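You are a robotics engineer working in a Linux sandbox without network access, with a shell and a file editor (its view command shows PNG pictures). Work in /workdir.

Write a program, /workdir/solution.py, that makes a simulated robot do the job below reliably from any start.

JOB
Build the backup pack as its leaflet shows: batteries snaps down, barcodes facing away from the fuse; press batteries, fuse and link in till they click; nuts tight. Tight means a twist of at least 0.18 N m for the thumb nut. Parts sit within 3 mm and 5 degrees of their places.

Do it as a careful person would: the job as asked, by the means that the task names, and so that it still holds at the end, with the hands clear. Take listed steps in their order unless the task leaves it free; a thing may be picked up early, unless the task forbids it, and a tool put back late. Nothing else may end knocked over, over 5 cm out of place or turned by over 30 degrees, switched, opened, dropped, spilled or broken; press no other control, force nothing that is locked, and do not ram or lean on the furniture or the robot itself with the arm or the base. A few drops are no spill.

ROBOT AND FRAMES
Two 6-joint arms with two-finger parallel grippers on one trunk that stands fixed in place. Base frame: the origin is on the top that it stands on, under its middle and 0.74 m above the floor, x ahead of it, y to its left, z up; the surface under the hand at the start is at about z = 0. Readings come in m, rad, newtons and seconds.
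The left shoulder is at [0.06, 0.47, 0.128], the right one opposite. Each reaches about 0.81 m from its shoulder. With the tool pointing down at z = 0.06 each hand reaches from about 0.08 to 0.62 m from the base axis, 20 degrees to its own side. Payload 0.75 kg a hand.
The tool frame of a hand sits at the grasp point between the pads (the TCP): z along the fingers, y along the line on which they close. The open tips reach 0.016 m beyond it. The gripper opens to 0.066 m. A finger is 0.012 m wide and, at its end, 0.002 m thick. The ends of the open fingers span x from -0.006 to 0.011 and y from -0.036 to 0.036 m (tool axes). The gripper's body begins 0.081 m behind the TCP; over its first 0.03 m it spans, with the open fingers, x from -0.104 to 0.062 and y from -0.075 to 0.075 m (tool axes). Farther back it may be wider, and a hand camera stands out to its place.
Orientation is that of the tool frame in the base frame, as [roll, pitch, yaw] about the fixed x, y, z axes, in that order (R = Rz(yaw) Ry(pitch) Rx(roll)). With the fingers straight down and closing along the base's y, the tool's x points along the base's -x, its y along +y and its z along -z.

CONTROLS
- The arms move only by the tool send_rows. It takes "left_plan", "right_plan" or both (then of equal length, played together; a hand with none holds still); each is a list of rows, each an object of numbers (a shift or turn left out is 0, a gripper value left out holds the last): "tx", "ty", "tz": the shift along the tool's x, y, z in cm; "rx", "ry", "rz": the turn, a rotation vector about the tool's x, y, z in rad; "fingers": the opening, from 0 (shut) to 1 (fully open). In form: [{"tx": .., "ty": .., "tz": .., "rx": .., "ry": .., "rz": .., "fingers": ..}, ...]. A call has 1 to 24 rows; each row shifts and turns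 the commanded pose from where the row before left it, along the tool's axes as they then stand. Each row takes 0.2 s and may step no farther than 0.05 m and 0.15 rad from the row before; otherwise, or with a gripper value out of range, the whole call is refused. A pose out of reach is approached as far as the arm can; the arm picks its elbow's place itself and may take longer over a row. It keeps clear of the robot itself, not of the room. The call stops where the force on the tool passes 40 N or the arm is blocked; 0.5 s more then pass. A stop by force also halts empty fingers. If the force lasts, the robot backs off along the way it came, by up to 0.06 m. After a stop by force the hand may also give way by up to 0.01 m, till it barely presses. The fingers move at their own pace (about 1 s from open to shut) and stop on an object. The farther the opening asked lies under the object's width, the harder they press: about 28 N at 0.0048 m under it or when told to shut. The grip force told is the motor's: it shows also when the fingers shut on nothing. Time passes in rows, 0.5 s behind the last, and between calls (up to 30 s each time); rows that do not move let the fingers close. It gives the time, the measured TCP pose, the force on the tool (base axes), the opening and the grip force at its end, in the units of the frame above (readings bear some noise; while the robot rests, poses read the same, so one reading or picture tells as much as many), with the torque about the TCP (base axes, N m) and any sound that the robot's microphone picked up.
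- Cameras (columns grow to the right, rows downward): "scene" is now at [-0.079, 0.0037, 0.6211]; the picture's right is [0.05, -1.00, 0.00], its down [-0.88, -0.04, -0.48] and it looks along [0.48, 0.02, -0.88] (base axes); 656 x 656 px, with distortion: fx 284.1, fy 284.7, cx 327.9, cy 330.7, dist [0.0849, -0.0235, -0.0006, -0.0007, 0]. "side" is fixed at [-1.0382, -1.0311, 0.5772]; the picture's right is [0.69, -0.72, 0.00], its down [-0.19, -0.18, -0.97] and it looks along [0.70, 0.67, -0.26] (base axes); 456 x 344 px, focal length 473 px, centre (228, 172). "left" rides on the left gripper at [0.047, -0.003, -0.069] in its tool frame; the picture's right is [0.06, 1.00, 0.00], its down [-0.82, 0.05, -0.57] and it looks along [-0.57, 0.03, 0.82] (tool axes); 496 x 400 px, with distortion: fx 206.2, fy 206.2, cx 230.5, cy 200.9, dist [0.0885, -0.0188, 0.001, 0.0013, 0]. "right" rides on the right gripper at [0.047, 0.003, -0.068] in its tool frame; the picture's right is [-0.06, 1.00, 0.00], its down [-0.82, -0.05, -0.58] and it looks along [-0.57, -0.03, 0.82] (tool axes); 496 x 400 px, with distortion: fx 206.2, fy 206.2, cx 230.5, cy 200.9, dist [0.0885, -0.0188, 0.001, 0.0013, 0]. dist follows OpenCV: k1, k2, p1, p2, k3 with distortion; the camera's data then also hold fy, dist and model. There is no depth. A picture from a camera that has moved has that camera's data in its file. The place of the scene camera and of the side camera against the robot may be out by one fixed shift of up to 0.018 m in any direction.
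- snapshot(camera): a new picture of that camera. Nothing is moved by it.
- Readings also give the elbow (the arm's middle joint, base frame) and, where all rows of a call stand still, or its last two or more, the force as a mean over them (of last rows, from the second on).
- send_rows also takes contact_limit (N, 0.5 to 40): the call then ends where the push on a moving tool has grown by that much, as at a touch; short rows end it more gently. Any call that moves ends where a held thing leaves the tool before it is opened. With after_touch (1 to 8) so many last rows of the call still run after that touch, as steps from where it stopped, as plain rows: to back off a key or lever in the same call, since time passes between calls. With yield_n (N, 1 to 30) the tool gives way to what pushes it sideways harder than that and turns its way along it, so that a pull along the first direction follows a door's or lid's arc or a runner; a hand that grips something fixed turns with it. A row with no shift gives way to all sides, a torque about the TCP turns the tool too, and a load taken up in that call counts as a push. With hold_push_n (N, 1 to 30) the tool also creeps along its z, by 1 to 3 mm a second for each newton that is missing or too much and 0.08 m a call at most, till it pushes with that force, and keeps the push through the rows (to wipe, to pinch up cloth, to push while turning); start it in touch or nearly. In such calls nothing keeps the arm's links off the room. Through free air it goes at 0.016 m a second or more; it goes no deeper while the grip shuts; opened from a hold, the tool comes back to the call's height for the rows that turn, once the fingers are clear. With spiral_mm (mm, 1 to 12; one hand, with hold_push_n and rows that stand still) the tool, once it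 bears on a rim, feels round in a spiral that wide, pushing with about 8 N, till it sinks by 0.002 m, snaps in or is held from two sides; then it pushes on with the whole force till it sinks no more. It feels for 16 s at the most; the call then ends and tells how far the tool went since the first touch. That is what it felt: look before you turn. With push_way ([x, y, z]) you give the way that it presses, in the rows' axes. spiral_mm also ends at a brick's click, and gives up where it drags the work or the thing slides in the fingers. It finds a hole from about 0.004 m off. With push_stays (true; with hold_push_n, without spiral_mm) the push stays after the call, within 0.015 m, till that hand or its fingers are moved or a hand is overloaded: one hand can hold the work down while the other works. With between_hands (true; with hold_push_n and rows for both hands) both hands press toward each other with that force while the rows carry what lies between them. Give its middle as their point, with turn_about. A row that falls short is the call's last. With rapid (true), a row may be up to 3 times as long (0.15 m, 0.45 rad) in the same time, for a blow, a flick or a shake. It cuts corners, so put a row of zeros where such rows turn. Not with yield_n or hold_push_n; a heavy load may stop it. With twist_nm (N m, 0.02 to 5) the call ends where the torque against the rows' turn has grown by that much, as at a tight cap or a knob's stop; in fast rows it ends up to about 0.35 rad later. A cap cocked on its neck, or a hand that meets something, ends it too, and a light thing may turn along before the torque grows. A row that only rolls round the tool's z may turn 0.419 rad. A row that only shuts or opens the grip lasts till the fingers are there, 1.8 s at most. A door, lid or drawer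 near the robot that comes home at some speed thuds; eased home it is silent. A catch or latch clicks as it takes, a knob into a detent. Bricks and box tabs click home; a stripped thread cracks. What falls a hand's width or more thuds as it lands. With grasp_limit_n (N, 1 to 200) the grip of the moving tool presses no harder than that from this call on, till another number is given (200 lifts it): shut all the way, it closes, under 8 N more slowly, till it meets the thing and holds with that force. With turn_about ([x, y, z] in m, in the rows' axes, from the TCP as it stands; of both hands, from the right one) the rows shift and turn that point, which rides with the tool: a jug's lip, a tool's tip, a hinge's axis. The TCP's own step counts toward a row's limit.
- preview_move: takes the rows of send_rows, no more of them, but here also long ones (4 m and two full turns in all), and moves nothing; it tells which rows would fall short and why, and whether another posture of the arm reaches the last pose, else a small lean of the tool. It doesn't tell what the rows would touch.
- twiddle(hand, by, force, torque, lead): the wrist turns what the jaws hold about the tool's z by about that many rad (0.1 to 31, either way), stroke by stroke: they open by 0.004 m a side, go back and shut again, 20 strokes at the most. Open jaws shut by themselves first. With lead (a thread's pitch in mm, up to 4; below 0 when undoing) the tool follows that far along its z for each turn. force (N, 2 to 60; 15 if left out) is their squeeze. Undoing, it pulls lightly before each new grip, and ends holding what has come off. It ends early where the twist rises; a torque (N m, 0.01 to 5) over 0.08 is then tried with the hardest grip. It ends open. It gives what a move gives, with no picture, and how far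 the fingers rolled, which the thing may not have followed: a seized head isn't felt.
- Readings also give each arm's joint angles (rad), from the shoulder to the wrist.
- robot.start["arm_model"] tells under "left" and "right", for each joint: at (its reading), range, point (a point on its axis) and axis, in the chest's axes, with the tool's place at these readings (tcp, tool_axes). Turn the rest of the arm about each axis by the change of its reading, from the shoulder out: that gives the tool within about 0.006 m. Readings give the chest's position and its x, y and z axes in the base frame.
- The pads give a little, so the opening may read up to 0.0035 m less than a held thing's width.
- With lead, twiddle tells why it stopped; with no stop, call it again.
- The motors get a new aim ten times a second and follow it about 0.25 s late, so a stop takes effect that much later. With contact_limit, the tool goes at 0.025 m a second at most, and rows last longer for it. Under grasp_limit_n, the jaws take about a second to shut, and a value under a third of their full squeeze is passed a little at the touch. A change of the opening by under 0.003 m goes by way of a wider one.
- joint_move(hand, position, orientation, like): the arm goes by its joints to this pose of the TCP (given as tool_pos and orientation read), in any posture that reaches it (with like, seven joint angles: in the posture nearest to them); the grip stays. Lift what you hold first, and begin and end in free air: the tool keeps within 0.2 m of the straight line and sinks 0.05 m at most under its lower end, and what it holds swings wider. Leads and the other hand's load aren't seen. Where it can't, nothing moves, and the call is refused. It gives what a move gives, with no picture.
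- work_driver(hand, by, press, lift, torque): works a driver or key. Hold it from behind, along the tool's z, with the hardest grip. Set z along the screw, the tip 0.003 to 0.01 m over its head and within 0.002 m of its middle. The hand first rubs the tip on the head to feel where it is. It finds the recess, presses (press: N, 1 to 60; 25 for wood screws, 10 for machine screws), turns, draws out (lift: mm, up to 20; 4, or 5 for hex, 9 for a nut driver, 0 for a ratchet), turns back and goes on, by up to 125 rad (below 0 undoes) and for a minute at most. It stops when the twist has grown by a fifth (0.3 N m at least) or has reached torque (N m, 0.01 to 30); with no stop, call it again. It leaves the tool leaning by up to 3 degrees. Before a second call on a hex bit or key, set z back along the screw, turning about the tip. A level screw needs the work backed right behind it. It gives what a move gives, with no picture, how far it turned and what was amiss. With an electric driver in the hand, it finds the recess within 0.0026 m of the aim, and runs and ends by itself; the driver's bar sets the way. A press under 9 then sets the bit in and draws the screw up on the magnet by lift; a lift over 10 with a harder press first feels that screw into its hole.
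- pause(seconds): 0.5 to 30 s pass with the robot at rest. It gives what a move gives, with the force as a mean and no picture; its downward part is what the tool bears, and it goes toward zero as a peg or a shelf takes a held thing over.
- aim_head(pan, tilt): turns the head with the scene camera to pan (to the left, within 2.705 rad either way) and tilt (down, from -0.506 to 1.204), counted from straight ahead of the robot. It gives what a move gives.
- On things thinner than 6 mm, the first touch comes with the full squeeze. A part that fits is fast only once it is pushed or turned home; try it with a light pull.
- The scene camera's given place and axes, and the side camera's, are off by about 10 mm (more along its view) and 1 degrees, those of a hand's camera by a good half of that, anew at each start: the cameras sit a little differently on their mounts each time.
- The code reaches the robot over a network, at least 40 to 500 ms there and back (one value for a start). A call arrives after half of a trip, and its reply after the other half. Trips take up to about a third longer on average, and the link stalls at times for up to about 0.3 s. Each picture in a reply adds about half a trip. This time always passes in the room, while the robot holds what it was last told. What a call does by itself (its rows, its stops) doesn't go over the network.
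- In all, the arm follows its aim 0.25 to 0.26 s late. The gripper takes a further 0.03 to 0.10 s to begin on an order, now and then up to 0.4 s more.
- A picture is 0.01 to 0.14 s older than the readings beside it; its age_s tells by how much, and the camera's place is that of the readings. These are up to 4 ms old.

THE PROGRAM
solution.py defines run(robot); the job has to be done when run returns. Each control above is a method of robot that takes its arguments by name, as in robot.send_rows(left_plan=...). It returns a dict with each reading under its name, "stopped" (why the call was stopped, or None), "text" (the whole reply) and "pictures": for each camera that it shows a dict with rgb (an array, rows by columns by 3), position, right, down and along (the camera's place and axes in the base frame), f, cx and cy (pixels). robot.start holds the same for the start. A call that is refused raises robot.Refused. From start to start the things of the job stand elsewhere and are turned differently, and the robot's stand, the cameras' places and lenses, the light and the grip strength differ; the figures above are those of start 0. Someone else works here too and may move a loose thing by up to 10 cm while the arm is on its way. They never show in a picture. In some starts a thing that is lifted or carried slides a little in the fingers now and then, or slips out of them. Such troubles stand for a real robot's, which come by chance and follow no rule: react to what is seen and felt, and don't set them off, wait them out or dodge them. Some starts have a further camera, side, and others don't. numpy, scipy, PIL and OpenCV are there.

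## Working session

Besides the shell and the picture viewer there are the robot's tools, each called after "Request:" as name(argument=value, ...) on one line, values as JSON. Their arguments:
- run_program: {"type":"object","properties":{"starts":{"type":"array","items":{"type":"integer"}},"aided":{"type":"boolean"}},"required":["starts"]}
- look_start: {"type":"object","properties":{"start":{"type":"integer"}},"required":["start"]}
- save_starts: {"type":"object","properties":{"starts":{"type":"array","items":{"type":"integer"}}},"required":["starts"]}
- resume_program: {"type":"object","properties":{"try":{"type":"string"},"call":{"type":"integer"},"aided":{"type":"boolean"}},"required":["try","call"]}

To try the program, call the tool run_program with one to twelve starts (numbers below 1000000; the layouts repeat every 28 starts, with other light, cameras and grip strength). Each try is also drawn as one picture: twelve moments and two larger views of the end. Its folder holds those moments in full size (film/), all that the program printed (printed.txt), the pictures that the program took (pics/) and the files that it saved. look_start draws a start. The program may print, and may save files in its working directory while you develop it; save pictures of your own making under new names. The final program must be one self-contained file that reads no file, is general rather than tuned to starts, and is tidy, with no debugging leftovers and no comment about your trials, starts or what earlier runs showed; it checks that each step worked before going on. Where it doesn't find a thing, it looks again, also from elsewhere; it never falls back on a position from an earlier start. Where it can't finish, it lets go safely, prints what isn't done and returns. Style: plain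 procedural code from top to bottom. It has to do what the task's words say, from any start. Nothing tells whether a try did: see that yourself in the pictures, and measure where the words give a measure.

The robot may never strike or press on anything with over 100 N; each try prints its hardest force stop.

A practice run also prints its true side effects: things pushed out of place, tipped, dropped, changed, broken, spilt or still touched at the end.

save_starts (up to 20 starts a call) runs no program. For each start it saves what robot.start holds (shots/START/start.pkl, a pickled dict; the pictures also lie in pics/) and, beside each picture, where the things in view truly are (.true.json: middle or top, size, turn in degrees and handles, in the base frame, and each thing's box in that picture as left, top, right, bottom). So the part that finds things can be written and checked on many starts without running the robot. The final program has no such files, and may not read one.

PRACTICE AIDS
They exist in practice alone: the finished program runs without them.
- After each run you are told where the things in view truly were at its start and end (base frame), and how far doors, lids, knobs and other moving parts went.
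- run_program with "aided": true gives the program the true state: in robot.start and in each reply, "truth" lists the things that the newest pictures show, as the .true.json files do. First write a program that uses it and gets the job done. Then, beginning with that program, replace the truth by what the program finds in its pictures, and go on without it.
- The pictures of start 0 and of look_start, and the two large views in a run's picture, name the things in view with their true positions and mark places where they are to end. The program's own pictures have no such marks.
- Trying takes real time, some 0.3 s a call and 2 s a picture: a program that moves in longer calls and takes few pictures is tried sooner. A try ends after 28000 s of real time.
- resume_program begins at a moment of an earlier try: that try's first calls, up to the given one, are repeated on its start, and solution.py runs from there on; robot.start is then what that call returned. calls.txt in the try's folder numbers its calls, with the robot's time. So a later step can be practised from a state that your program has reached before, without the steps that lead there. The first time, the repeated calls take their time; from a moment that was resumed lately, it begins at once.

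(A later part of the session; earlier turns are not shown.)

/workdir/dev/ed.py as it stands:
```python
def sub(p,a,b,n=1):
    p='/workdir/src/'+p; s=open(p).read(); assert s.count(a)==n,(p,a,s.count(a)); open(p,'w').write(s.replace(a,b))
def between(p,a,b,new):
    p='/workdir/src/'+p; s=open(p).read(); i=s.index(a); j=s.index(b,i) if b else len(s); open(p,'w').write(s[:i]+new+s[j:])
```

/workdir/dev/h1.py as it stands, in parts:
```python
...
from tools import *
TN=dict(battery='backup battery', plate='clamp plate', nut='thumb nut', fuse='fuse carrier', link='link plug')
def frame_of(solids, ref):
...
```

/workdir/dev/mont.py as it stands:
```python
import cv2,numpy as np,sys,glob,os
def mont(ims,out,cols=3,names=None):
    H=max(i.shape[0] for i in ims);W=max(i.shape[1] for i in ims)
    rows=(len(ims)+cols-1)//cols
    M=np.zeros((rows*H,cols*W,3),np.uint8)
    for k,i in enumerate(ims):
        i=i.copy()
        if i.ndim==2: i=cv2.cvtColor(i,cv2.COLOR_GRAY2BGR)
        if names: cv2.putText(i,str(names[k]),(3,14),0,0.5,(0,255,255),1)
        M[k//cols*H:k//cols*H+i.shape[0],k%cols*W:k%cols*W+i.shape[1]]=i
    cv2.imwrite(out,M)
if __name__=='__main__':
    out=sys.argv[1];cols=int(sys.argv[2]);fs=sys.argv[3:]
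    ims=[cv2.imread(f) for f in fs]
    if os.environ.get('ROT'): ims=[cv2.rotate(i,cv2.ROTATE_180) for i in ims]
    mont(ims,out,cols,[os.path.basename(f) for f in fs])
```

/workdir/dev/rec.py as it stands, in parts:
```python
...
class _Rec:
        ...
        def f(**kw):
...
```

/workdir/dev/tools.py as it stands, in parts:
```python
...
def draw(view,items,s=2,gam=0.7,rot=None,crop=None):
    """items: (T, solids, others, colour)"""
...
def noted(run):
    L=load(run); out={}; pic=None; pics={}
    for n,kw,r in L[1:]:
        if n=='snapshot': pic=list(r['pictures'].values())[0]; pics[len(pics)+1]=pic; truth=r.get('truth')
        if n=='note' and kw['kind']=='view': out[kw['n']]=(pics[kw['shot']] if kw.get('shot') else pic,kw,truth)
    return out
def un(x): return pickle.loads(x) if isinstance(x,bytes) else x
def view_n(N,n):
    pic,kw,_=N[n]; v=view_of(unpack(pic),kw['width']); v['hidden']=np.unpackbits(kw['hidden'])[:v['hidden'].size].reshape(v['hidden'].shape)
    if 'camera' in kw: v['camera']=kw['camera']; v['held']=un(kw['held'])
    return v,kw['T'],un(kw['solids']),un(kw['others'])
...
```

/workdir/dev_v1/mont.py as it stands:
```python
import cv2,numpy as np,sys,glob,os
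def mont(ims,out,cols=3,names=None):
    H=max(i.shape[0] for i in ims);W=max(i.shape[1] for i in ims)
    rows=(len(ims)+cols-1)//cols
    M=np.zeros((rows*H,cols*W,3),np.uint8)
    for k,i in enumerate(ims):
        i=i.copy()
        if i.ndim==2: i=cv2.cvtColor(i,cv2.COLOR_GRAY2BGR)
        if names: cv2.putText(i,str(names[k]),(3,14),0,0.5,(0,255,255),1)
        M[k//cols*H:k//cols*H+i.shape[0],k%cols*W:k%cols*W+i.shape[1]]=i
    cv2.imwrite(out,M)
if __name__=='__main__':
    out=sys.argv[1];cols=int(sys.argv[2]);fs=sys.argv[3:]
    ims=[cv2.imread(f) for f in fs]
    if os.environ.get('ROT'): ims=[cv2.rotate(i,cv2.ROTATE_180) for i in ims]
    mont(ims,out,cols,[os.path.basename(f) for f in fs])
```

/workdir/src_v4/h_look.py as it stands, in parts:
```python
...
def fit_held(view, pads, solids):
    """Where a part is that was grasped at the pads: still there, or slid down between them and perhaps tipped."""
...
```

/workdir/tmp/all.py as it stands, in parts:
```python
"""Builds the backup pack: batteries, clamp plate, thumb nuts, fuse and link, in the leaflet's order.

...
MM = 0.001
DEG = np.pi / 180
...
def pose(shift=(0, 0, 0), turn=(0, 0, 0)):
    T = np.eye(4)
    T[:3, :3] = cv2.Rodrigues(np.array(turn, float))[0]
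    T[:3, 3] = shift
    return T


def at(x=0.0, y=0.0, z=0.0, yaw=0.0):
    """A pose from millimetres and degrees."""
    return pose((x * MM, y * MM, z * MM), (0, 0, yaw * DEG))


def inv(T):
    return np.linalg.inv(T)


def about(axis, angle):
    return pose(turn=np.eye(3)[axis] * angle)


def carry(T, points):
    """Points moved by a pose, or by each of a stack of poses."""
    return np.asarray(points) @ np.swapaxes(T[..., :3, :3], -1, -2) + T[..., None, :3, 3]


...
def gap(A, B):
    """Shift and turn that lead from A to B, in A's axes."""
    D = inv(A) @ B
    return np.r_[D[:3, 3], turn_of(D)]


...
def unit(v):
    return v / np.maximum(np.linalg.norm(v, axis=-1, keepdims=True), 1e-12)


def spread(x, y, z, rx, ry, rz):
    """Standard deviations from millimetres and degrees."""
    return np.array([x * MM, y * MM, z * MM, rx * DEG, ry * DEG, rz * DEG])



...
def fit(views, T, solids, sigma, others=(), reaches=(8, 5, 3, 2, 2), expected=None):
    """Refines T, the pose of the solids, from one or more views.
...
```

View /workdir/runs/039_start124/film.png

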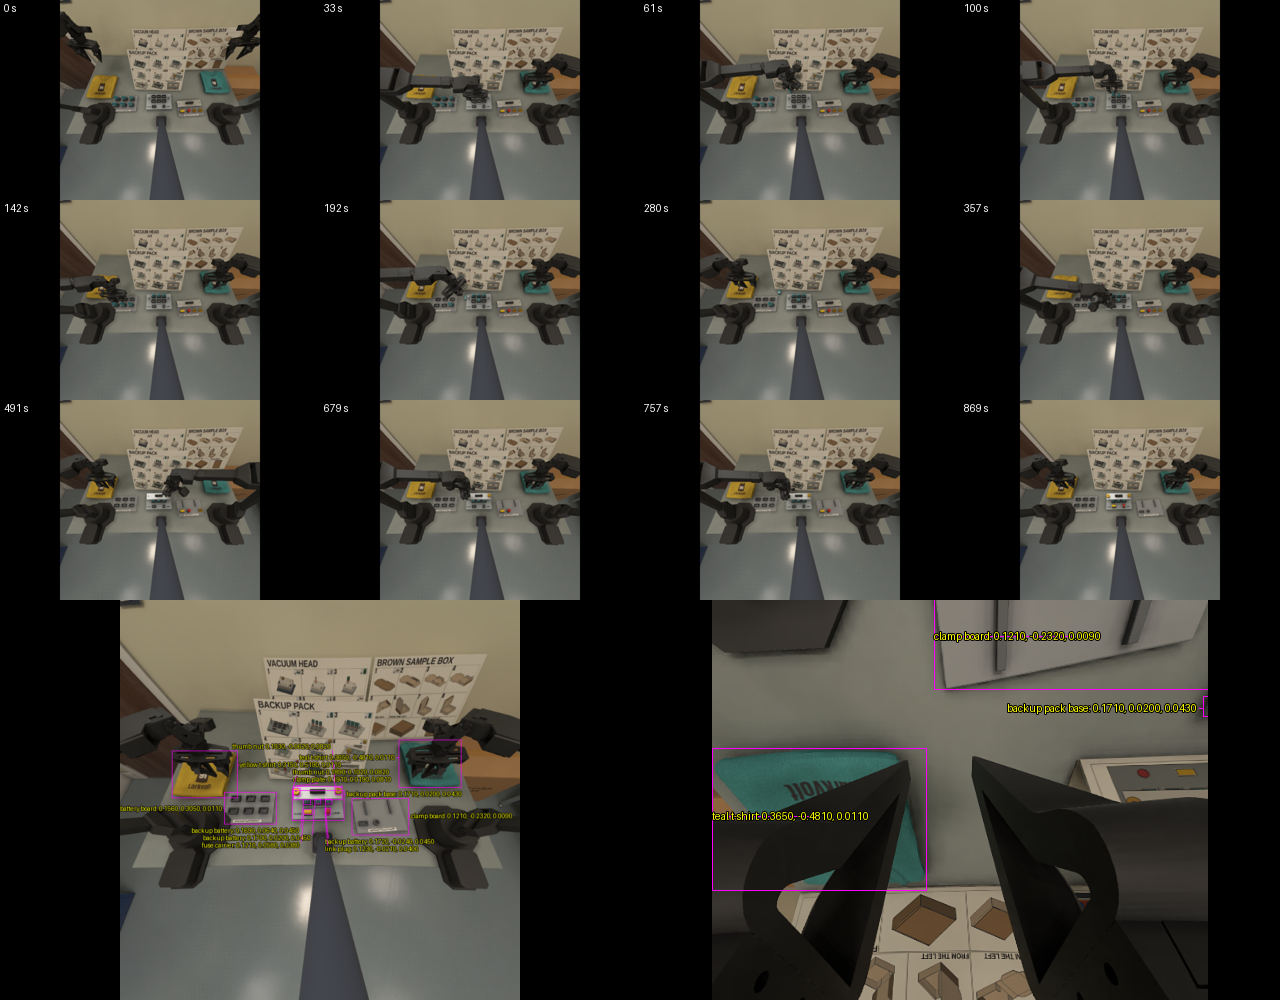

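```bash
cd /workdir/dev; cat > hs.py <<'EOF'
from tools import *
import glob,re
cases=[]
for r in sorted(glob.glob('/workdir/runs/03[59]*')):
    tag=re.sub(r'.*/0*(\d+)_start',r'\1_',r); N=noted(tag)
    for n,(pic,kw,truth) in N.items():
        w=kw['what']
        if w[0]!='held': continue
        g=np.array(w[4]); kind=w[1]
        name=dict(battery='backup battery', plate='clamp plate', nut='thumb nut', fuse='fuse carrier', link='link plug')[kind]
        so=un(kw['solids']); T=kw['T']
        c=carry(T,[so[0]['middle']])[0]
        cand=[t for t in truth if t['name']==name]
        if not cand: continue
        t=min(cand,key=lambda t:np.linalg.norm(np.array(t['centre'])-c))
        if abs(g[4])>1.5 or abs(g[2])>1.5:
            R=T[:3,:3]@so[0]['frame'][:3,:3] if 'frame' in so[0] else None
            cases.append((tag,n,kind))
            print(tag,n,kind,'%.2f'%w[2],w[3],g[[0,2,4]],'true tilt',t['tilt'],'dz %.1f'%((c[2]-t['centre'][2])*1000), list(so[0].keys()) if len(cases)==1 else '')
EOF
python3 hs.py | head -90; sed -n 1,60p ../src/b_solid.py
```

```text
35_100 111 nut 0.76 60 [-1.41  2.93 -5.34] true tilt 0 dz -0.2 ['points', 'normals', 'offsets', 'edges', 'colour', 'edge', 'middle', 'radius']
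35_100 113 nut 0.75 59 [-1.    2.29 -5.37] true tilt 4 dz 0.5 
35_101 71 battery 0.59 62 [-1.14  2.41 -7.18] true tilt 2 dz -0.1 
35_101 73 battery 0.65 67 [-0.38  1.58 -6.11] true tilt 8 dz 1.0 
35_101 75 battery 0.63 64 [-2.01  4.17 -6.22] true tilt 7 dz -3.4 
35_101 111 battery 0.82 100 [0.13 1.87 7.13] true tilt 3 dz -4.8 
35_101 113 battery 0.80 98 [0.37 1.34 7.15] true tilt 6 dz 1.4 
35_101 131 plate 0.82 264 [-1.01  2.1  -0.06] true tilt 1 dz 1.2 
35_101 133 plate 0.80 259 [-1.03  2.11 -0.02] true tilt 0 dz 1.5 
35_102 92 plate 0.86 265 [-1.    2.04  0.01] true tilt 0 dz 2.6 
35_102 94 plate 0.83 257 [-1.    2.04 -0.05] true tilt 0 dz 1.3 
35_103 34 battery 0.81 46 [ 0.1   4.15 -0.23] true tilt 1 dz 2.0 
35_103 75 battery 0.87 84 [-0.7   2.92 -0.26] true tilt 0 dz 0.3 
35_103 77 battery 0.87 83 [-0.54  2.81  0.01] true tilt 1 dz 0.7 
35_104 77 battery 0.89 41 [-0.09  2.04  0.04] true tilt 2 dz -5.8 
35_104 79 battery 0.88 39 [-0.16  1.89 -0.04] true tilt 0 dz 0.8 
35_104 97 plate 0.77 232 [-0.88  2.67 -0.39] true tilt 0 dz 2.6 
35_104 99 plate 0.79 236 [-0.59  1.8  -0.28] true tilt 0 dz 1.7 
35_105 90 plate 0.85 260 [0.46 1.7  0.38] true tilt 1 dz 3.2 
35_105 92 plate 0.90 270 [0.38 1.9  0.36] true tilt 0 dz 2.0 
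35_105 94 plate 0.89 268 [0.37 1.93 0.37] true tilt 0 dz 1.7 
35_106 89 plate 0.74 223 [-0.85  2.99 -0.19] true tilt 1 dz 1.6 
35_106 91 plate 0.75 224 [-0.44  2.04 -0.03] true tilt 1 dz 1.9 
35_107 89 plate 0.77 246 [-1.12  2.25 -0.32] true tilt 1 dz 2.2 
35_107 91 plate 0.77 246 [-1.17  2.32 -0.26] true tilt 0 dz 0.9 
39_117 44 battery 0.64 36 [ 0.01  1.86 -0.28] true tilt 1 dz 0.5 
39_119 98 plate 0.80 250 [-1.06  1.7  -0.34] true tilt 1 dz 1.2 
39_123 109 nut 0.87 43 [-0.09  3.65 -0.34] true tilt 1 dz 2.9 
39_124 105 battery 0.61 48 [-2.41  1.72 -0.23] true tilt 2 dz 0.2 
39_124 107 battery 0.69 54 [-2.41  1.8  -0.84] true tilt 1 dz 1.8 
39_124 165 fuse 0.91 46 [-0.04  2.03  0.17] true tilt 1 dz 5.2 
39_124 167 fuse 0.91 46 [0.   2.01 0.19] true tilt 1 dz 4.9 
39_126 92 plate 0.77 246 [-0.42  2.    0.04] true tilt 1 dz 2.2 
39_126 94 plate 0.76 244 [-0.45  2.04  0.1 ] true tilt 1 dz 1.8 
39_131 34 battery 0.87 51 [-0.03  2.51 -0.48] true tilt 1 dz 1.7 
39_131 36 battery 0.90 53 [ 0.19  2.12 -0.67] true tilt 0 dz 2.1 
39_131 74 battery 0.80 49 [ 0.32 -0.05 -3.31] true tilt 90 dz 0.2 
39_131 76 battery 0.78 48 [ 0.26  0.21 -3.52] true tilt 92 dz 0.3 
39_131 84 battery 0.51 34 [0.43 7.34 4.91] true tilt 5 dz 4.6 
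39_131 86 battery 0.50 33 [0.42 7.3  4.91] true tilt 3 dz 1.4 
39_131 104 battery 0.90 92 [-0.4   1.83  1.34] true tilt 2 dz 1.1 
39_131 106 battery 0.88 91 [-0.29  1.73  1.39] true tilt 3 dz 1.6 
39_131 126 plate 0.64 201 [-0.67  4.34  0.79] true tilt 1 dz 3.5 
39_131 128 plate 0.63 197 [-0.67  4.35  0.86] true tilt 1 dz 3.4 
39_131 160 fuse 0.83 34 [-0.05  3.15  0.06] true tilt 1 dz 7.3 
39_131 162 fuse 0.84 34 [-0.01  3.22  0.04] true tilt 0 dz 6.0 
39_132 71 battery 0.91 72 [-0.69  3.01  3.46] true tilt 1 dz 4.3 
39_132 73 battery 0.88 43 [-1.15  3.55  4.96] true tilt 5 dz 0.9 
39_137 71 battery 0.84 85 [-0.75  2.35 -3.68] true tilt 1 dz -2.9 
39_137 73 battery 0.83 83 [-0.79  2.68 -3.75] true tilt 4 dz -1.7 
39_137 80 battery 0.92 92 [ 0.03 -0.34 -3.24] true tilt 2 dz 3.7 
39_137 82 battery 0.91 94 [ 0.08 -0.25 -3.62] true tilt 2 dz 1.7 
39_137 111 plate 0.74 244 [-0.73  2.02  0.01] true tilt 1 dz 2.2 
39_137 113 plate 0.74 244 [-0.72  2.02 -0.05] true tilt 0 dz 1.8 
39_138 44 battery 0.49 29 [-0.05 11.72 -3.56] true tilt 3 dz 3.9 
39_138 46 battery 0.58 34 [-0.04 11.89 -3.69] true tilt 0 dz 3.9 
39_138 92 plate 0.78 244 [-1.02  1.61 -0.44] true tilt 1 dz 2.5 
39_139 34 battery 0.76 41 [-0.29  3.    0.14] true tilt 0 dz 2.4 
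39_139 106 plate 0.75 248 [-0.55  1.5   0.1 ] true tilt 0 dz 3.1 

# ---------------------------------------------------------------- solid models

def prism(corners, z0, z1, colour, edge):
    """An upright convex prism (mm) whose edges are rounded by `edge`."""
    corners = np.array(corners, float) * MM
    count = len(corners)
    side = unit(np.roll(corners, -1, 0) - corners)
    out = np.c_[side[:, 1], -side[:, 0]]
    before = np.roll(out, 1, 0)
    core = corners - edge * MM * (out + before) / (1 + np.sum(out * before, 1, keepdims=True))
    points = np.r_[np.c_[core, np.full(count, (z0 + edge) * MM)],
                   np.c_[core, np.full(count, (z1 - edge) * MM)]]
    normals = np.r_[np.c_[out, np.zeros(count)], [[0, 0, -1], [0, 0, 1]]]
    offsets = np.r_[np.sum(out * corners, 1), -z0 * MM, z1 * MM]
    i = np.arange(count)
    j = (i + 1) % count
    edges = np.r_[np.c_[i, j, i, np.full(count, count)],
                  np.c_[i + count, j + count, i, np.full(count, count + 1)],
                  np.c_[j, j + count, i, j]]
    middle = points.mean(0)
    return dict(points=points, normals=normals, offsets=offsets, edges=edges, colour=colour, edge=edge * MM,
                middle=middle, radius=np.linalg.norm(points - middle, axis=1).max() + 2 * edge * MM)


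def box(x, y, width, depth, z0, z1, colour, edge=0.0):
    corners = [(x + a * width / 2, y + b * depth / 2) for a, b in ((-1, -1), (1, -1), (1, 1), (-1, 1))]
    return prism(corners, z0, z1, colour, edge)


def drum(x, y, across, z0, z1, colour, edge=0.0, sides=24):
    angles = np.arange(sides) * 2 * np.pi / sides
    return prism(np.c_[x + across / 2 * np.cos(angles), y + across / 2 * np.sin(angles)], z0, z1, colour, edge)


def placed(T, solids):
    moved = []
    for solid in solids:
        normals = solid['normals'] @ T[:3, :3].T
        moved.append(dict(solid, points=carry(T, solid['points']), middle=carry(T, [solid['middle']])[0],
                          normals=normals, offsets=solid['offsets'] + normals @ T[:3, 3]))
    return moved


def bounds(solids):
    """The lowest and the highest corner of the box round some solids."""
    return (np.min([s['points'].min(0) - s['edge'] for s in solids], 0),
            np.max([s['points'].max(0) + s['edge'] for s in solids], 0))


def edge_points(solids, spacing):
    """Points along the edges of some solids, about `spacing` apart."""
    a, b = np.concatenate([solid['points'][solid['edges'][:, :2]] for solid in solids]).transpose(1, 0, 2)
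    counts = (np.linalg.norm(b - a, axis=1) / spacing).astype(int) + 2
    which = np.repeat(np.arange(len(a)), counts)
    share = (np.arange(len(which)) - np.repeat(np.cumsum(counts) - counts, counts)) / (counts[which] - 1)
    points = a[which] + share[:, None] * (b - a)[which]
    points = points[np.argsort(-points[:, 2])]
    return points[np.unique(np.floor(points / spacing), axis=0, return_index=True)[1]]
```

```bash
cd /workdir/dev; cat > hs2.py <<'EOF'
from tools import *
cases=[('35_100',111,0),('35_101',71,0),('35_101',73,0),('35_101',111,0),('39_131',74,0),('39_131',84,'?'),('39_132',71,0),('39_137',71,0),('39_137',73,0),('39_137',80,'?'),('39_138',44,-3)]
ims=[]; keep=[]
for tag,n,true in cases:
    N=noted(tag); v,T,so,ot=view_n(N,n); g=np.array(N[n][1]['what'][4]); pads=T@inv(pose(g[:3]*MM,g[3:]*DEG))
    keep.append((tag,n,true,v,pads,so))
    down=-pads[2,:3]
    out=[]
    for tip in (-6,-3,0,3,6):
        best=max((fit([v],pads@at(x,0,z)@about(1,tip*DEG),so,spread(1.2,0.4,2,0.5,0.2,0.7),reaches=(5,3,2,2)) for z in range(0,16,3) for x in (-2,0,2)),key=lambda f:f[1]-0.01*(gap(pads,f[0])[0]/MM)**2)
        m=gap(pads,best[0])/spread(1,1,1,1,1,1); out.append('%d: %.2f/%d(%.1f,%.1f)'%(tip,best[1],best[2],m[0],m[2]))
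        if tip==0: ims.append(draw(v,[(best[0],so,(),(0,255,0)),(T,so,(),(255,0,255))],s=2.5,crop=(170,110,300,260)))
    print(tag,n,true,'down',down[[0,2]],' '.join(out))
pickle.dump(keep,open('/workdir/tmp/held.pkl','wb'))
mont(ims,'/workdir/tmp/m.png',4,['%s %d'%c[:2] for c in cases])
EOF
python3 hs2.py
```

```text
35_100 111 0 down [-0.25  0.97] -6: 0.86/60(-0.9,2.1) -3: 0.79/51(-1.2,2.5) 0: 0.71/44(-1.1,1.8) 3: 0.65/32(-2.3,2.9) 6: 0.63/30(-2.5,2.7)
35_101 71 0 down [-0.26  0.97] -6: 0.65/54(-1.5,3.2) -3: 0.46/39(-0.9,2.1) 0: 0.52/44(-0.1,1.0) 3: 0.48/41(-0.3,1.3) 6: 0.39/28(-0.6,1.2)
35_101 73 0 down [-0.37  0.93] -6: 0.83/69(-0.9,2.2) -3: 0.63/54(-0.3,1.3) 0: 0.58/50(-0.7,2.0) 3: 0.44/37(-1.1,2.0) 6: 0.41/29(-1.0,1.7)
35_101 111 0 down [-0.71  0.71] -6: 0.38/28(0.1,-0.9) -3: 0.45/40(0.4,-2.1) 0: 0.47/42(0.4,-0.9) 3: 0.46/41(0.3,0.1) 6: 0.83/81(0.3,1.4)
39_131 74 0 down [0.38 0.92] -6: 0.78/45(1.9,-1.5) -3: 0.86/49(0.0,0.5) 0: 0.71/51(-0.9,0.8) 3: 0.62/45(-2.7,2.5) 6: 0.46/33(-0.9,-1.3)
39_131 84 ? down [-0.71  0.7 ] -6: 0.50/25(1.2,3.2) -3: 0.51/24(1.3,3.6) 0: 0.53/26(1.3,4.4) 3: 0.71/41(1.5,4.6) 6: 0.68/38(1.5,5.5)
39_132 71 0 down [-0.5   0.87] -6: 0.87/45(1.3,-0.2) -3: 0.87/45(0.4,1.4) 0: 0.86/44(-0.2,2.1) 3: 0.98/71(-0.6,3.1) 6: 0.95/42(-1.0,3.2)
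39_137 71 0 down [-0.25  0.97] -6: 0.77/24(-0.6,2.5) -3: 0.88/83(-0.8,2.2) 0: 0.70/65(-0.7,1.6) 3: 0.53/48(-0.8,1.3) 6: 0.42/41(-0.7,0.9)
39_137 73 0 down [-0.32  0.95] -6: 0.73/23(-0.6,2.4) -3: 0.87/82(-0.5,1.8) 0: 0.82/77(-0.2,0.8) 3: 0.56/52(-0.7,1.2) 6: 0.43/42(-0.4,0.4)
39_137 80 ? down [-0.32  0.95] -6: 0.99/31(0.1,-0.2) -3: 0.98/92(0.3,-0.9) 0: 0.58/55(-0.2,-0.5) 3: 0.42/40(-0.5,-0.7) 6: 0.39/38(-1.4,-0.0)
39_138 44 -3 down [-0.14  0.99] -6: 0.41/20(-0.6,11.8) -3: 0.60/30(-0.8,14.1) 0: 0.52/21(0.5,3.4) 3: 0.42/17(-0.4,4.9) 6: 0.32/12(-0.6,5.1)
```

View /workdir/tmp/m.png

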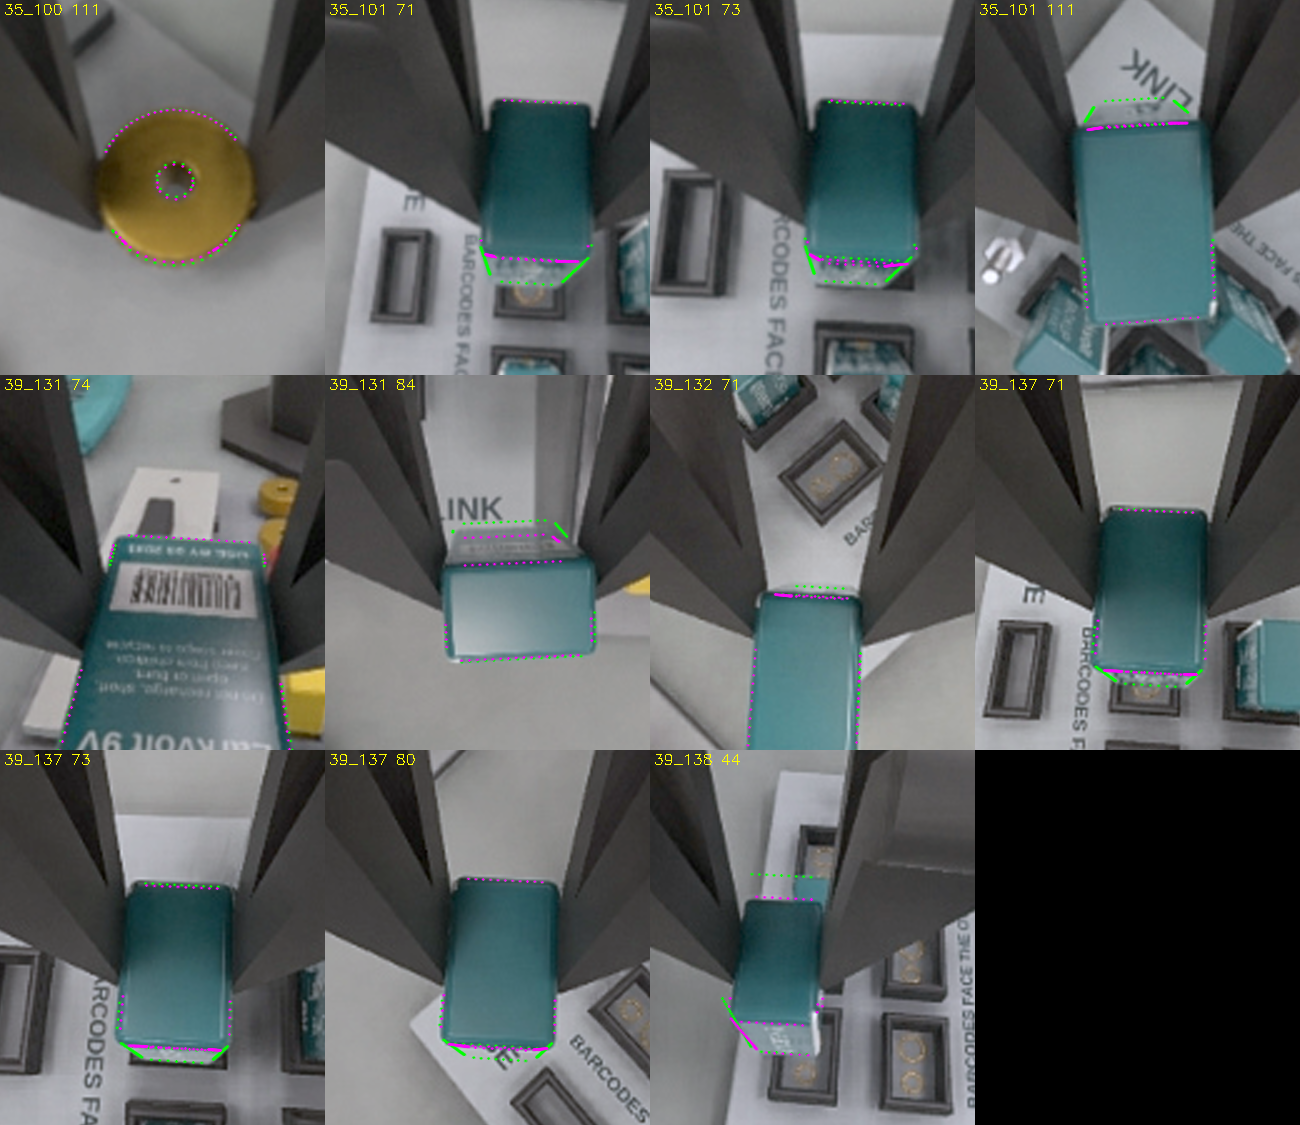

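```bash
cd /workdir/dev; python3 - <<'EOF'
from ed import *
between('h_look.py','def fit_held','def sight_held','''def fit_held(view, pads, solids):
    """Where a part is that was grasped at the pads: still there, or slid down between them; near their tips it may tip."""
    T, share, count = fit([view], pads, solids, spread(0.8, 0.4, 0.3, 0.5, 0.3, 0.7), reaches=(5, 3, 2, 2))
    down = unit(-pads[2, :3] * [1, 0, 1])
    for way in (np.array([0, 0, 1]), down)[:2 if abs(down[0]) > 0.1 else 1]:
        for slide, tip in [*product((0, 2, 4, 6), (0,)), *product((9, 12, 15, 18), (0, 5, -5))]:
            start = pads @ pose(way * slide * MM, (0, tip * DEG, 0))
            found = fit([view], start, solids, spread(0.5, 0.4, 2, 0.5, 0.3 if slide < 7 else 1.5, 0.7), reaches=(5, 3, 2, 2))
            moved = gap(pads, found[0]) / spread(1, 1, 1, 1, 1, 1)
            rating = (found[1] - 0.05 - 0.015 * np.sum(np.cross(moved[:3], way) ** 2)
                      - (0.002 if moved[:3] @ way > 6 else 0.03) * moved[4] ** 2)
            if rating > share and found[2] > 0.6 * count and moved[:3] @ way > -1:
                T, share, count = found[0], rating, found[2]
    for x, z in product(range(-9, 10, 3), repeat=2) if share < 0.5 else ():
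        found = fit([view], pads @ at(x, 0, z), solids, spread(2, 0.4, 2, 0.5, 2, 0.7), reaches=(5, 3, 2, 2))
        rating = found[1] - 0.1 - np.sum((gap(pads, found[0]) / spread(30, 30, 30, 25, 12, 25)) ** 2)
        if rating > share and found[2] >= count:
            T, share, count = found[0], rating, found[2]
    return T, share, count


''')
EOF
cat > hs3.py <<'EOF'
from tools import *
import glob,re
tot=0; low=[]
for r in sorted(glob.glob('/workdir/runs/03[59]*'))[int(sys.argv[1])::2]:
    tag=re.sub(r'.*/0*(\d+)_start',r'\1_',r); N=noted(tag)
    for n,(pic,kw,truth) in N.items():
        w=kw['what']
        if w[0]!='held': continue
        v,T,so,ot=view_n(N,n); g=np.array(w[4]); pads=T@inv(pose(g[:3]*MM,g[3:]*DEG))
        T2,s,c=fit_held(v,pads,so); m=gap(pads,T2)/spread(1,1,1,1,1,1); tot+=1
        if np.abs(m-g)[:3].max()>0.9 or abs(m[4]-g[4])>1 or s<0.5: print(tag,n,w[1],'old %.2f'%w[2],g[[0,2,4]],'new %.2f'%s,m[[0,2,4]],flush=True)
print(tot)
EOF
(timeout 560 python3 hs3.py 0 > ../tmp/h0.txt &  timeout 560 python3 hs3.py 1 > ../tmp/h1.txt; wait); cat ../tmp/h0.txt ../tmp/h1.txt
```

```text
35_100 111 nut old 0.76 [-1.41  2.93 -5.34] new 0.64 [-1.15  2.01 -0.01]
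35_100 113 nut old 0.75 [-1.    2.29 -5.37] new 0.65 [-1.45  2.36 -0.01]
35_102 72 battery old 0.95 [ 0.24  0.06 -0.01] new 0.94 [-0.15  1.54  0.  ]
35_102 74 battery old 0.95 [ 0.2   0.05 -0.01] new 0.93 [-0.16  1.35  0.  ]
39_130 129 fuse old 0.91 [-0.23  0.48 -1.12] new 0.83 [-0.01 -0.01 -0.01]
39_130 131 fuse old 0.91 [-0.22  0.44 -1.08] new 0.84 [-0.03 -0.01 -0.01]
39_132 71 battery old 0.91 [-0.69  3.01  3.46] new 0.81 [-0.05  1.81 -0.01]
39_132 73 battery old 0.88 [-1.15  3.55  4.96] new 0.81 [-0.19  2.19 -0.  ]
39_138 44 battery old 0.49 [-0.05 11.72 -3.56] new 0.47 [-0.09 11.77 -3.67]
39_138 78 battery old 0.48 [0.15 0.02 0.01] new 0.46 [ 0.15  0.03 -0.  ]
39_138 80 battery old 0.44 [0.27 0.03 0.01] new 0.45 [0.43 0.05 0.01]
39_138 92 plate old 0.78 [-1.02  1.61 -0.44] new 0.78 [-0.59  0.38 -0.13]
181
35_101 71 battery old 0.59 [-1.14  2.41 -7.18] new 0.50 [-2.58  5.93 -7.16]
35_101 73 battery old 0.65 [-0.38  1.58 -6.11] new 0.64 [-3.34  8.42 -6.74]
35_101 75 battery old 0.63 [-2.01  4.17 -6.22] new 0.55 [-3.29  7.72 -6.7 ]
35_101 92 battery old 0.69 [-0.31  0.09  0.02] new 0.68 [-0.85  1.42 -0.01]
35_101 111 battery old 0.82 [0.13 1.87 7.13] new 0.53 [-5.82  9.35  7.09]
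35_101 113 battery old 0.80 [0.37 1.34 7.15] new 0.63 [-10.78  15.57   7.03]
35_103 48 battery old 0.75 [ 0.25  0.07 -0.02] new 0.70 [-0.94  2.94 -0.04]
35_103 59 battery old 0.39 [-0.01  0.03  0.03] new 0.40 [-0.06  0.02  0.02]
35_103 61 battery old 0.41 [0.14 0.02 0.02] new 0.41 [0.18 0.04 0.01]
35_103 79 battery old 0.85 [ 0.19  0.01 -0.06] new 0.85 [-0.22  1.84 -0.06]
35_105 34 battery old 0.82 [ 1.01  0.16 -0.05] new 0.72 [-0.13  2.04  0.02]
35_105 76 battery old 0.47 [-0.19  0.   -0.01] new 0.42 [-0.17  0.01 -0.02]
35_105 198 fuse old 0.91 [-0.55  1.36 -1.06] new 0.90 [-0.64  1.09 -0.05]
39_123 77 battery old 0.90 [-0.52 -0.05 -1.17] new 0.84 [-0.57  0.04 -0.07]
39_126 78 battery old 0.88 [-0.09  0.02 -0.02] new 0.84 [-0.22  0.97 -0.05]
39_131 36 battery old 0.90 [ 0.19  2.12 -0.67] new 0.89 [-0.3   3.22 -0.04]
39_131 74 battery old 0.80 [ 0.32 -0.05 -3.31] new 0.67 [-0.34  0.01 -0.04]
39_131 76 battery old 0.78 [ 0.26  0.21 -3.52] new 0.62 [-0.39  0.71 -0.06]
39_131 84 battery old 0.51 [0.43 7.34 4.91] new 0.49 [0.08 8.3  5.26]
39_131 86 battery old 0.50 [0.42 7.3  4.91] new 0.48 [0.05 8.22 5.26]
39_131 104 battery old 0.90 [-0.4   1.83  1.34] new 0.78 [-0.48  2.13  0.01]
39_131 106 battery old 0.88 [-0.29  1.73  1.39] new 0.74 [-2.03  8.86  1.81]
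39_131 118 battery old 0.50 [-0.1   0.02 -0.03] new 0.41 [-0.06  0.   -0.01]
39_137 71 battery old 0.84 [-0.75  2.35 -3.68] new 0.64 [-0.62  1.5   0.01]
39_137 73 battery old 0.83 [-0.79  2.68 -3.75] new 0.80 [-0.04  0.01  0.06]
39_137 80 battery old 0.92 [ 0.03 -0.34 -3.24] new 0.71 [-2.85  8.38 -3.06]
39_137 82 battery old 0.91 [ 0.08 -0.25 -3.62] new 0.71 [-2.81  8.34 -3.14]
200
```

```bash
cd /workdir; sed -n 1,175p src/d_vision.py
```

```text
# ---------------------------------------------------------------- fitting outlines to pictures

# For each colour, the mix of red, green and blue in which it stands out from its surroundings.
CHANNELS = {'dark': (-0.33, -0.34, -0.33), 'light': (0.33, 0.34, 0.33), 'teal': (-1.6, 0.8, 0.8),
            'yellow': (0.7, 0.4, -1.1), 'bore': (-0.7, -0.4, 1.1), 'red': (1.3, -0.9, -0.4)}
# The step in that mix that counts as a full edge.
CONTRAST = {'dark': 0.26, 'light': 0.18, 'teal': 0.16, 'yellow': 0.22, 'bore': 0.18, 'red': 0.22}
BRIGHT_COLOURS = ('teal', 'yellow', 'red')
GLARE = 0.2


def view_of(picture, width=None):
    """A picture made ready for fitting: grey is made neutral and of brightness one."""
    rgb = picture['rgb'].astype(np.float32)
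    pixels = rgb[::4, ::4].reshape(-1, 3)
    light = pixels.mean(1)
    grey = (np.ptp(pixels, axis=1) < 0.25 * light) & (light > 0.6 * np.percentile(light, 80))
    rgb = rgb / np.maximum(np.median(pixels[grey] if grey.sum() > 50 else pixels, axis=0), 1)
    smooth = cv2.GaussianBlur(rgb, (0, 0), 0.7)
    camera = np.eye(4)
    camera[:3] = np.c_[picture['right'], picture['down'], picture['along'], picture['position']]
    camera[:3, :3] = Rotation.from_matrix(camera[:3, :3]).as_matrix()
    return dict(rgb=rgb, smooth=smooth, camera=camera, width=width, held=[], hidden=np.zeros(rgb.shape[:2], np.uint8),
                focal=np.array([picture['f'], picture.get('fy', picture['f'])]),
                centre=np.array([picture['cx'], picture['cy']]) - 0.5,
                dist=np.array(picture.get('dist', np.zeros(5)), float),
                channels={name: smooth @ np.float32(mix) for name, mix in CHANNELS.items()})


def project(view, points):
    """Pixels of points given in the camera's axes."""
    depth = np.maximum(points[..., 2], 0.003)
    x, y = points[..., 0] / depth, points[..., 1] / depth
    k1, k2, p1, p2, k3 = view['dist']
    r2 = np.minimum(x * x + y * y, 3.0)
    scale = 1 + r2 * (k1 + r2 * (k2 + r2 * k3))
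    u = x * scale + 2 * p1 * x * y + p2 * (r2 + 2 * x * x)
    v = y * scale + 2 * p2 * x * y + p1 * (r2 + 2 * y * y)
    return np.stack([u, v], -1) * view['focal'] + view['centre']


def pixels_of(view, T, points):
    """Pixels of points given in the frame T."""
    return project(view, carry(inv(view['camera']) @ T, points))


def rays_of(view, pixels):
    """The directions in which pixels look."""
    pixels = np.array(pixels, float).reshape(-1, 2)
    rays = np.c_[(pixels - view['centre']) / view['focal'], np.ones(len(pixels))]
    for _ in range(12):
        rays[:, :2] += 0.8 * (pixels - project(view, rays)) / view['focal']
    return unit(rays) @ view['camera'][:3, :3].T


def sample(image, pixels):
    pixels = pixels.astype(np.float32)
    flat = pixels.reshape(len(pixels), -1, 2)
    values = cv2.remap(image, flat[..., 0], flat[..., 1], cv2.INTER_LINEAR, borderMode=cv2.BORDER_REPLICATE)
    return values.reshape(pixels.shape[:-1] + image.shape[2:])


def in_sight(view, pixels, margin=3):
    rows, columns = view['hidden'].shape
    u, v = np.round(pixels).astype(int).T
    inside = (u >= margin) & (u < columns - margin) & (v >= margin) & (v < rows - margin)
    return inside & (view['hidden'][v.clip(0, rows - 1), u.clip(0, columns - 1)] == 0)


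def outline(view, T, solids, others=(), spacing=3.0):
    """Points on the visible outline of the solids, whose frame lies at T. `others` only hide or back them.

    A glossy face that is seen almost edge on loses its colour, so the edge before it counts as outline too.
    """
    seen = inv(view['camera']) @ T
    eye = inv(seen)[:3, 3]
    pixel = 1 / view['focal'][0]
    pieces = []
    for k, solid in enumerate(solids):
        if solid['colour'] not in CHANNELS:
            continue
        facing = (solid['normals'] @ eye - solid['offsets'] + solid['edge']) / np.linalg.norm(solid['middle'] - eye)
        facing = np.sort(facing[solid['edges'][:, 2:]], 1)
        glare = GLARE * (solid['colour'] == 'teal')
        edges = solid['edges'][(facing[:, 0] <= 0) & (facing[:, 1] > 0) | (facing[:, 0] <= glare) & (facing[:, 1] > 2 * glare)]
        a, b = solid['points'][edges[:, 0]], solid['points'][edges[:, 1]]
        length = np.linalg.norm(b - a, axis=1) / np.linalg.norm((a + b) / 2 - eye, axis=1)
        counts = np.maximum(1, np.round(length / pixel / spacing)).astype(int)
        which = np.repeat(np.arange(len(edges)), counts)
        share = (np.arange(len(which)) - np.repeat(np.cumsum(counts) - counts, counts) + 0.5) / counts[which]
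        points = a[which] + share[:, None] * (b - a)[which]
        along = unit(b - a)[which]
        out = unit(np.cross(along, points - eye))
        out *= np.sign(np.sum(out * (points - solid['middle']), 1))[:, None]
        pieces.append((points + solid['edge'] * out, along, out, np.full(len(which), k)))
    points, along, out, owner = (np.concatenate(p) for p in zip(*pieces))
    keep = in_sight(view, pixels_of(view, T, points)) & (carry(seen, points)[:, 2] > 0.02)
    points, along, out, owner = (v[keep] for v in (points, along, out, owner))
    others = list(others) + view['held']
    colours = np.array([solid['colour'] for solid in solids + others])
    far = np.linalg.norm(points - eye, axis=1)
    rays = np.concatenate([unit(points + aside * pixel * far[:, None] * out - eye) for aside in (-0.3, -2.5, 3.0)])
    depths = np.c_[ray_depths(solids, eye, rays), ray_depths(others, view['camera'][:3, 3], rays @ T[:3, :3].T)]
    depths[np.arange(len(rays)), np.tile(owner, 3)] = np.inf
    on, inside, outside = np.split(depths, 3)
    behind = np.where(np.isfinite(outside.min(1)), colours[outside.argmin(1)], 'table')
    own = colours[owner]
    keep = ((on.min(1) > far - 0.7 * MM) & (inside.min(1) > far - 4 * MM)
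            & (outside.min(1) > far - 4 * MM - 6 * pixel * far) & (behind != own)
            & ~(np.isin(own, ('dark', 'light')) & np.isin(behind, BRIGHT_COLOURS + ('held',))))
    return dict(points=points[keep], along=along[keep], out=out[keep], colour=own[keep])


def in_picture(view, T, marks):
    """Pixels of outline points, and the outward normals there."""
    pixels = pixels_of(view, T, marks['points'])
    along = unit(pixels_of(view, T, marks['points'] + 1e-4 * marks['along']) - pixels)
    out = pixels_of(view, T, marks['points'] + 1e-4 * marks['out']) - pixels
    return pixels, unit(out - along * np.sum(out * along, 1, keepdims=True))


def find_edges(view, pixels, normals, colours, reach):
    """Along each normal: the way to the nearest strong edge of the right kind, and its strength."""
    steps = np.arange(-reach - 1.5, reach + 1.51, 0.5)
    along = normals[:, ::-1] * [1, -1]
    grid = (pixels[:, None, None] + steps[None, :, None, None] * normals[:, None, None]
            + np.array([-1.2, 0, 1.2])[None, None, :, None] * along[:, None, None])
    profile = np.zeros(grid.shape[:2])
    for colour in set(colours):
        profile[colours == colour] = sample(view['channels'][colour], grid[colours == colour]).mean(2)
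    fall = profile[:, :-4] - profile[:, 4:]
    steps = steps[3:-3]
    left, middle, right = fall[:, :-2], fall[:, 1:-1], fall[:, 2:]
    peaks = np.where((middle >= left) & (middle > right), middle, 0)
    best = np.argmax(peaks * np.exp(-0.5 * (steps / max(reach, 2.5)) ** 2), 1)
    i = np.arange(len(pixels)), best
    fine = 0.5 * (left[i] - right[i]) / np.minimum(left[i] - 2 * middle[i] + right[i], -1e-6)
    return steps[best] + 0.5 * np.clip(fine, -1, 1), peaks[i]


def edge_equations(view, T, marks, reach):
    """Linear equations for the small move of a frame that lays its outline on the picture's edges."""
    pixels, normals = in_picture(view, T, marks)
    miss, strength = find_edges(view, pixels, normals, marks['colour'], reach)
    slope = np.stack([np.sum((pixels_of(view, T, marks['points'] + 1e-5 * axis) - pixels) * normals, 1) / 1e-5
                      for axis in np.eye(3)], 1)
    trust = np.clip(strength / [CONTRAST[colour] for colour in marks['colour']] - 0.1, 0, 1)
    return np.c_[slope, np.cross(marks['points'], slope)], miss, trust


def solve_step(J, miss, trust, reach, pull, sigma):
    """A robust least-squares step, drawn toward `pull` with the standard deviations `sigma`."""
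    step = np.zeros(J.shape[1])
    prior = np.diag(1 / np.asarray(sigma) ** 2)
    for soft in (0.6, 0.35, 0.25):
        weight = trust / (1 + ((miss - J @ step) / (soft * reach)) ** 2) ** 2 / (0.5 * reach + 0.5) ** 2
        normal = J.T @ (J * weight[:, None]) + prior
        step = np.linalg.solve(normal, J.T @ (weight * miss) + prior @ pull)
    return step


def fit(views, T, solids, sigma, others=(), reaches=(8, 5, 3, 2, 2), expected=None):
    """Refines T, the pose of the solids, from one or more views.

    Blur makes a whole outline look a little larger or smaller; that is fitted along with the pose.
    Returns the pose, the share of the outline that lies on an edge, and the number of such points.
    """
    expected = T if expected is None else expected
    for reach in reaches:
        outlines = [(view, outline(view, T, solids, others)) for view in views]
        equations = [edge_equations(view, T, marks, reach) for view, marks in outlines if len(marks['points']) >= 8]
        if not equations:
            return T, 0.0, 0
        J, miss, trust = (np.concatenate(e) for e in zip(*equations))
```

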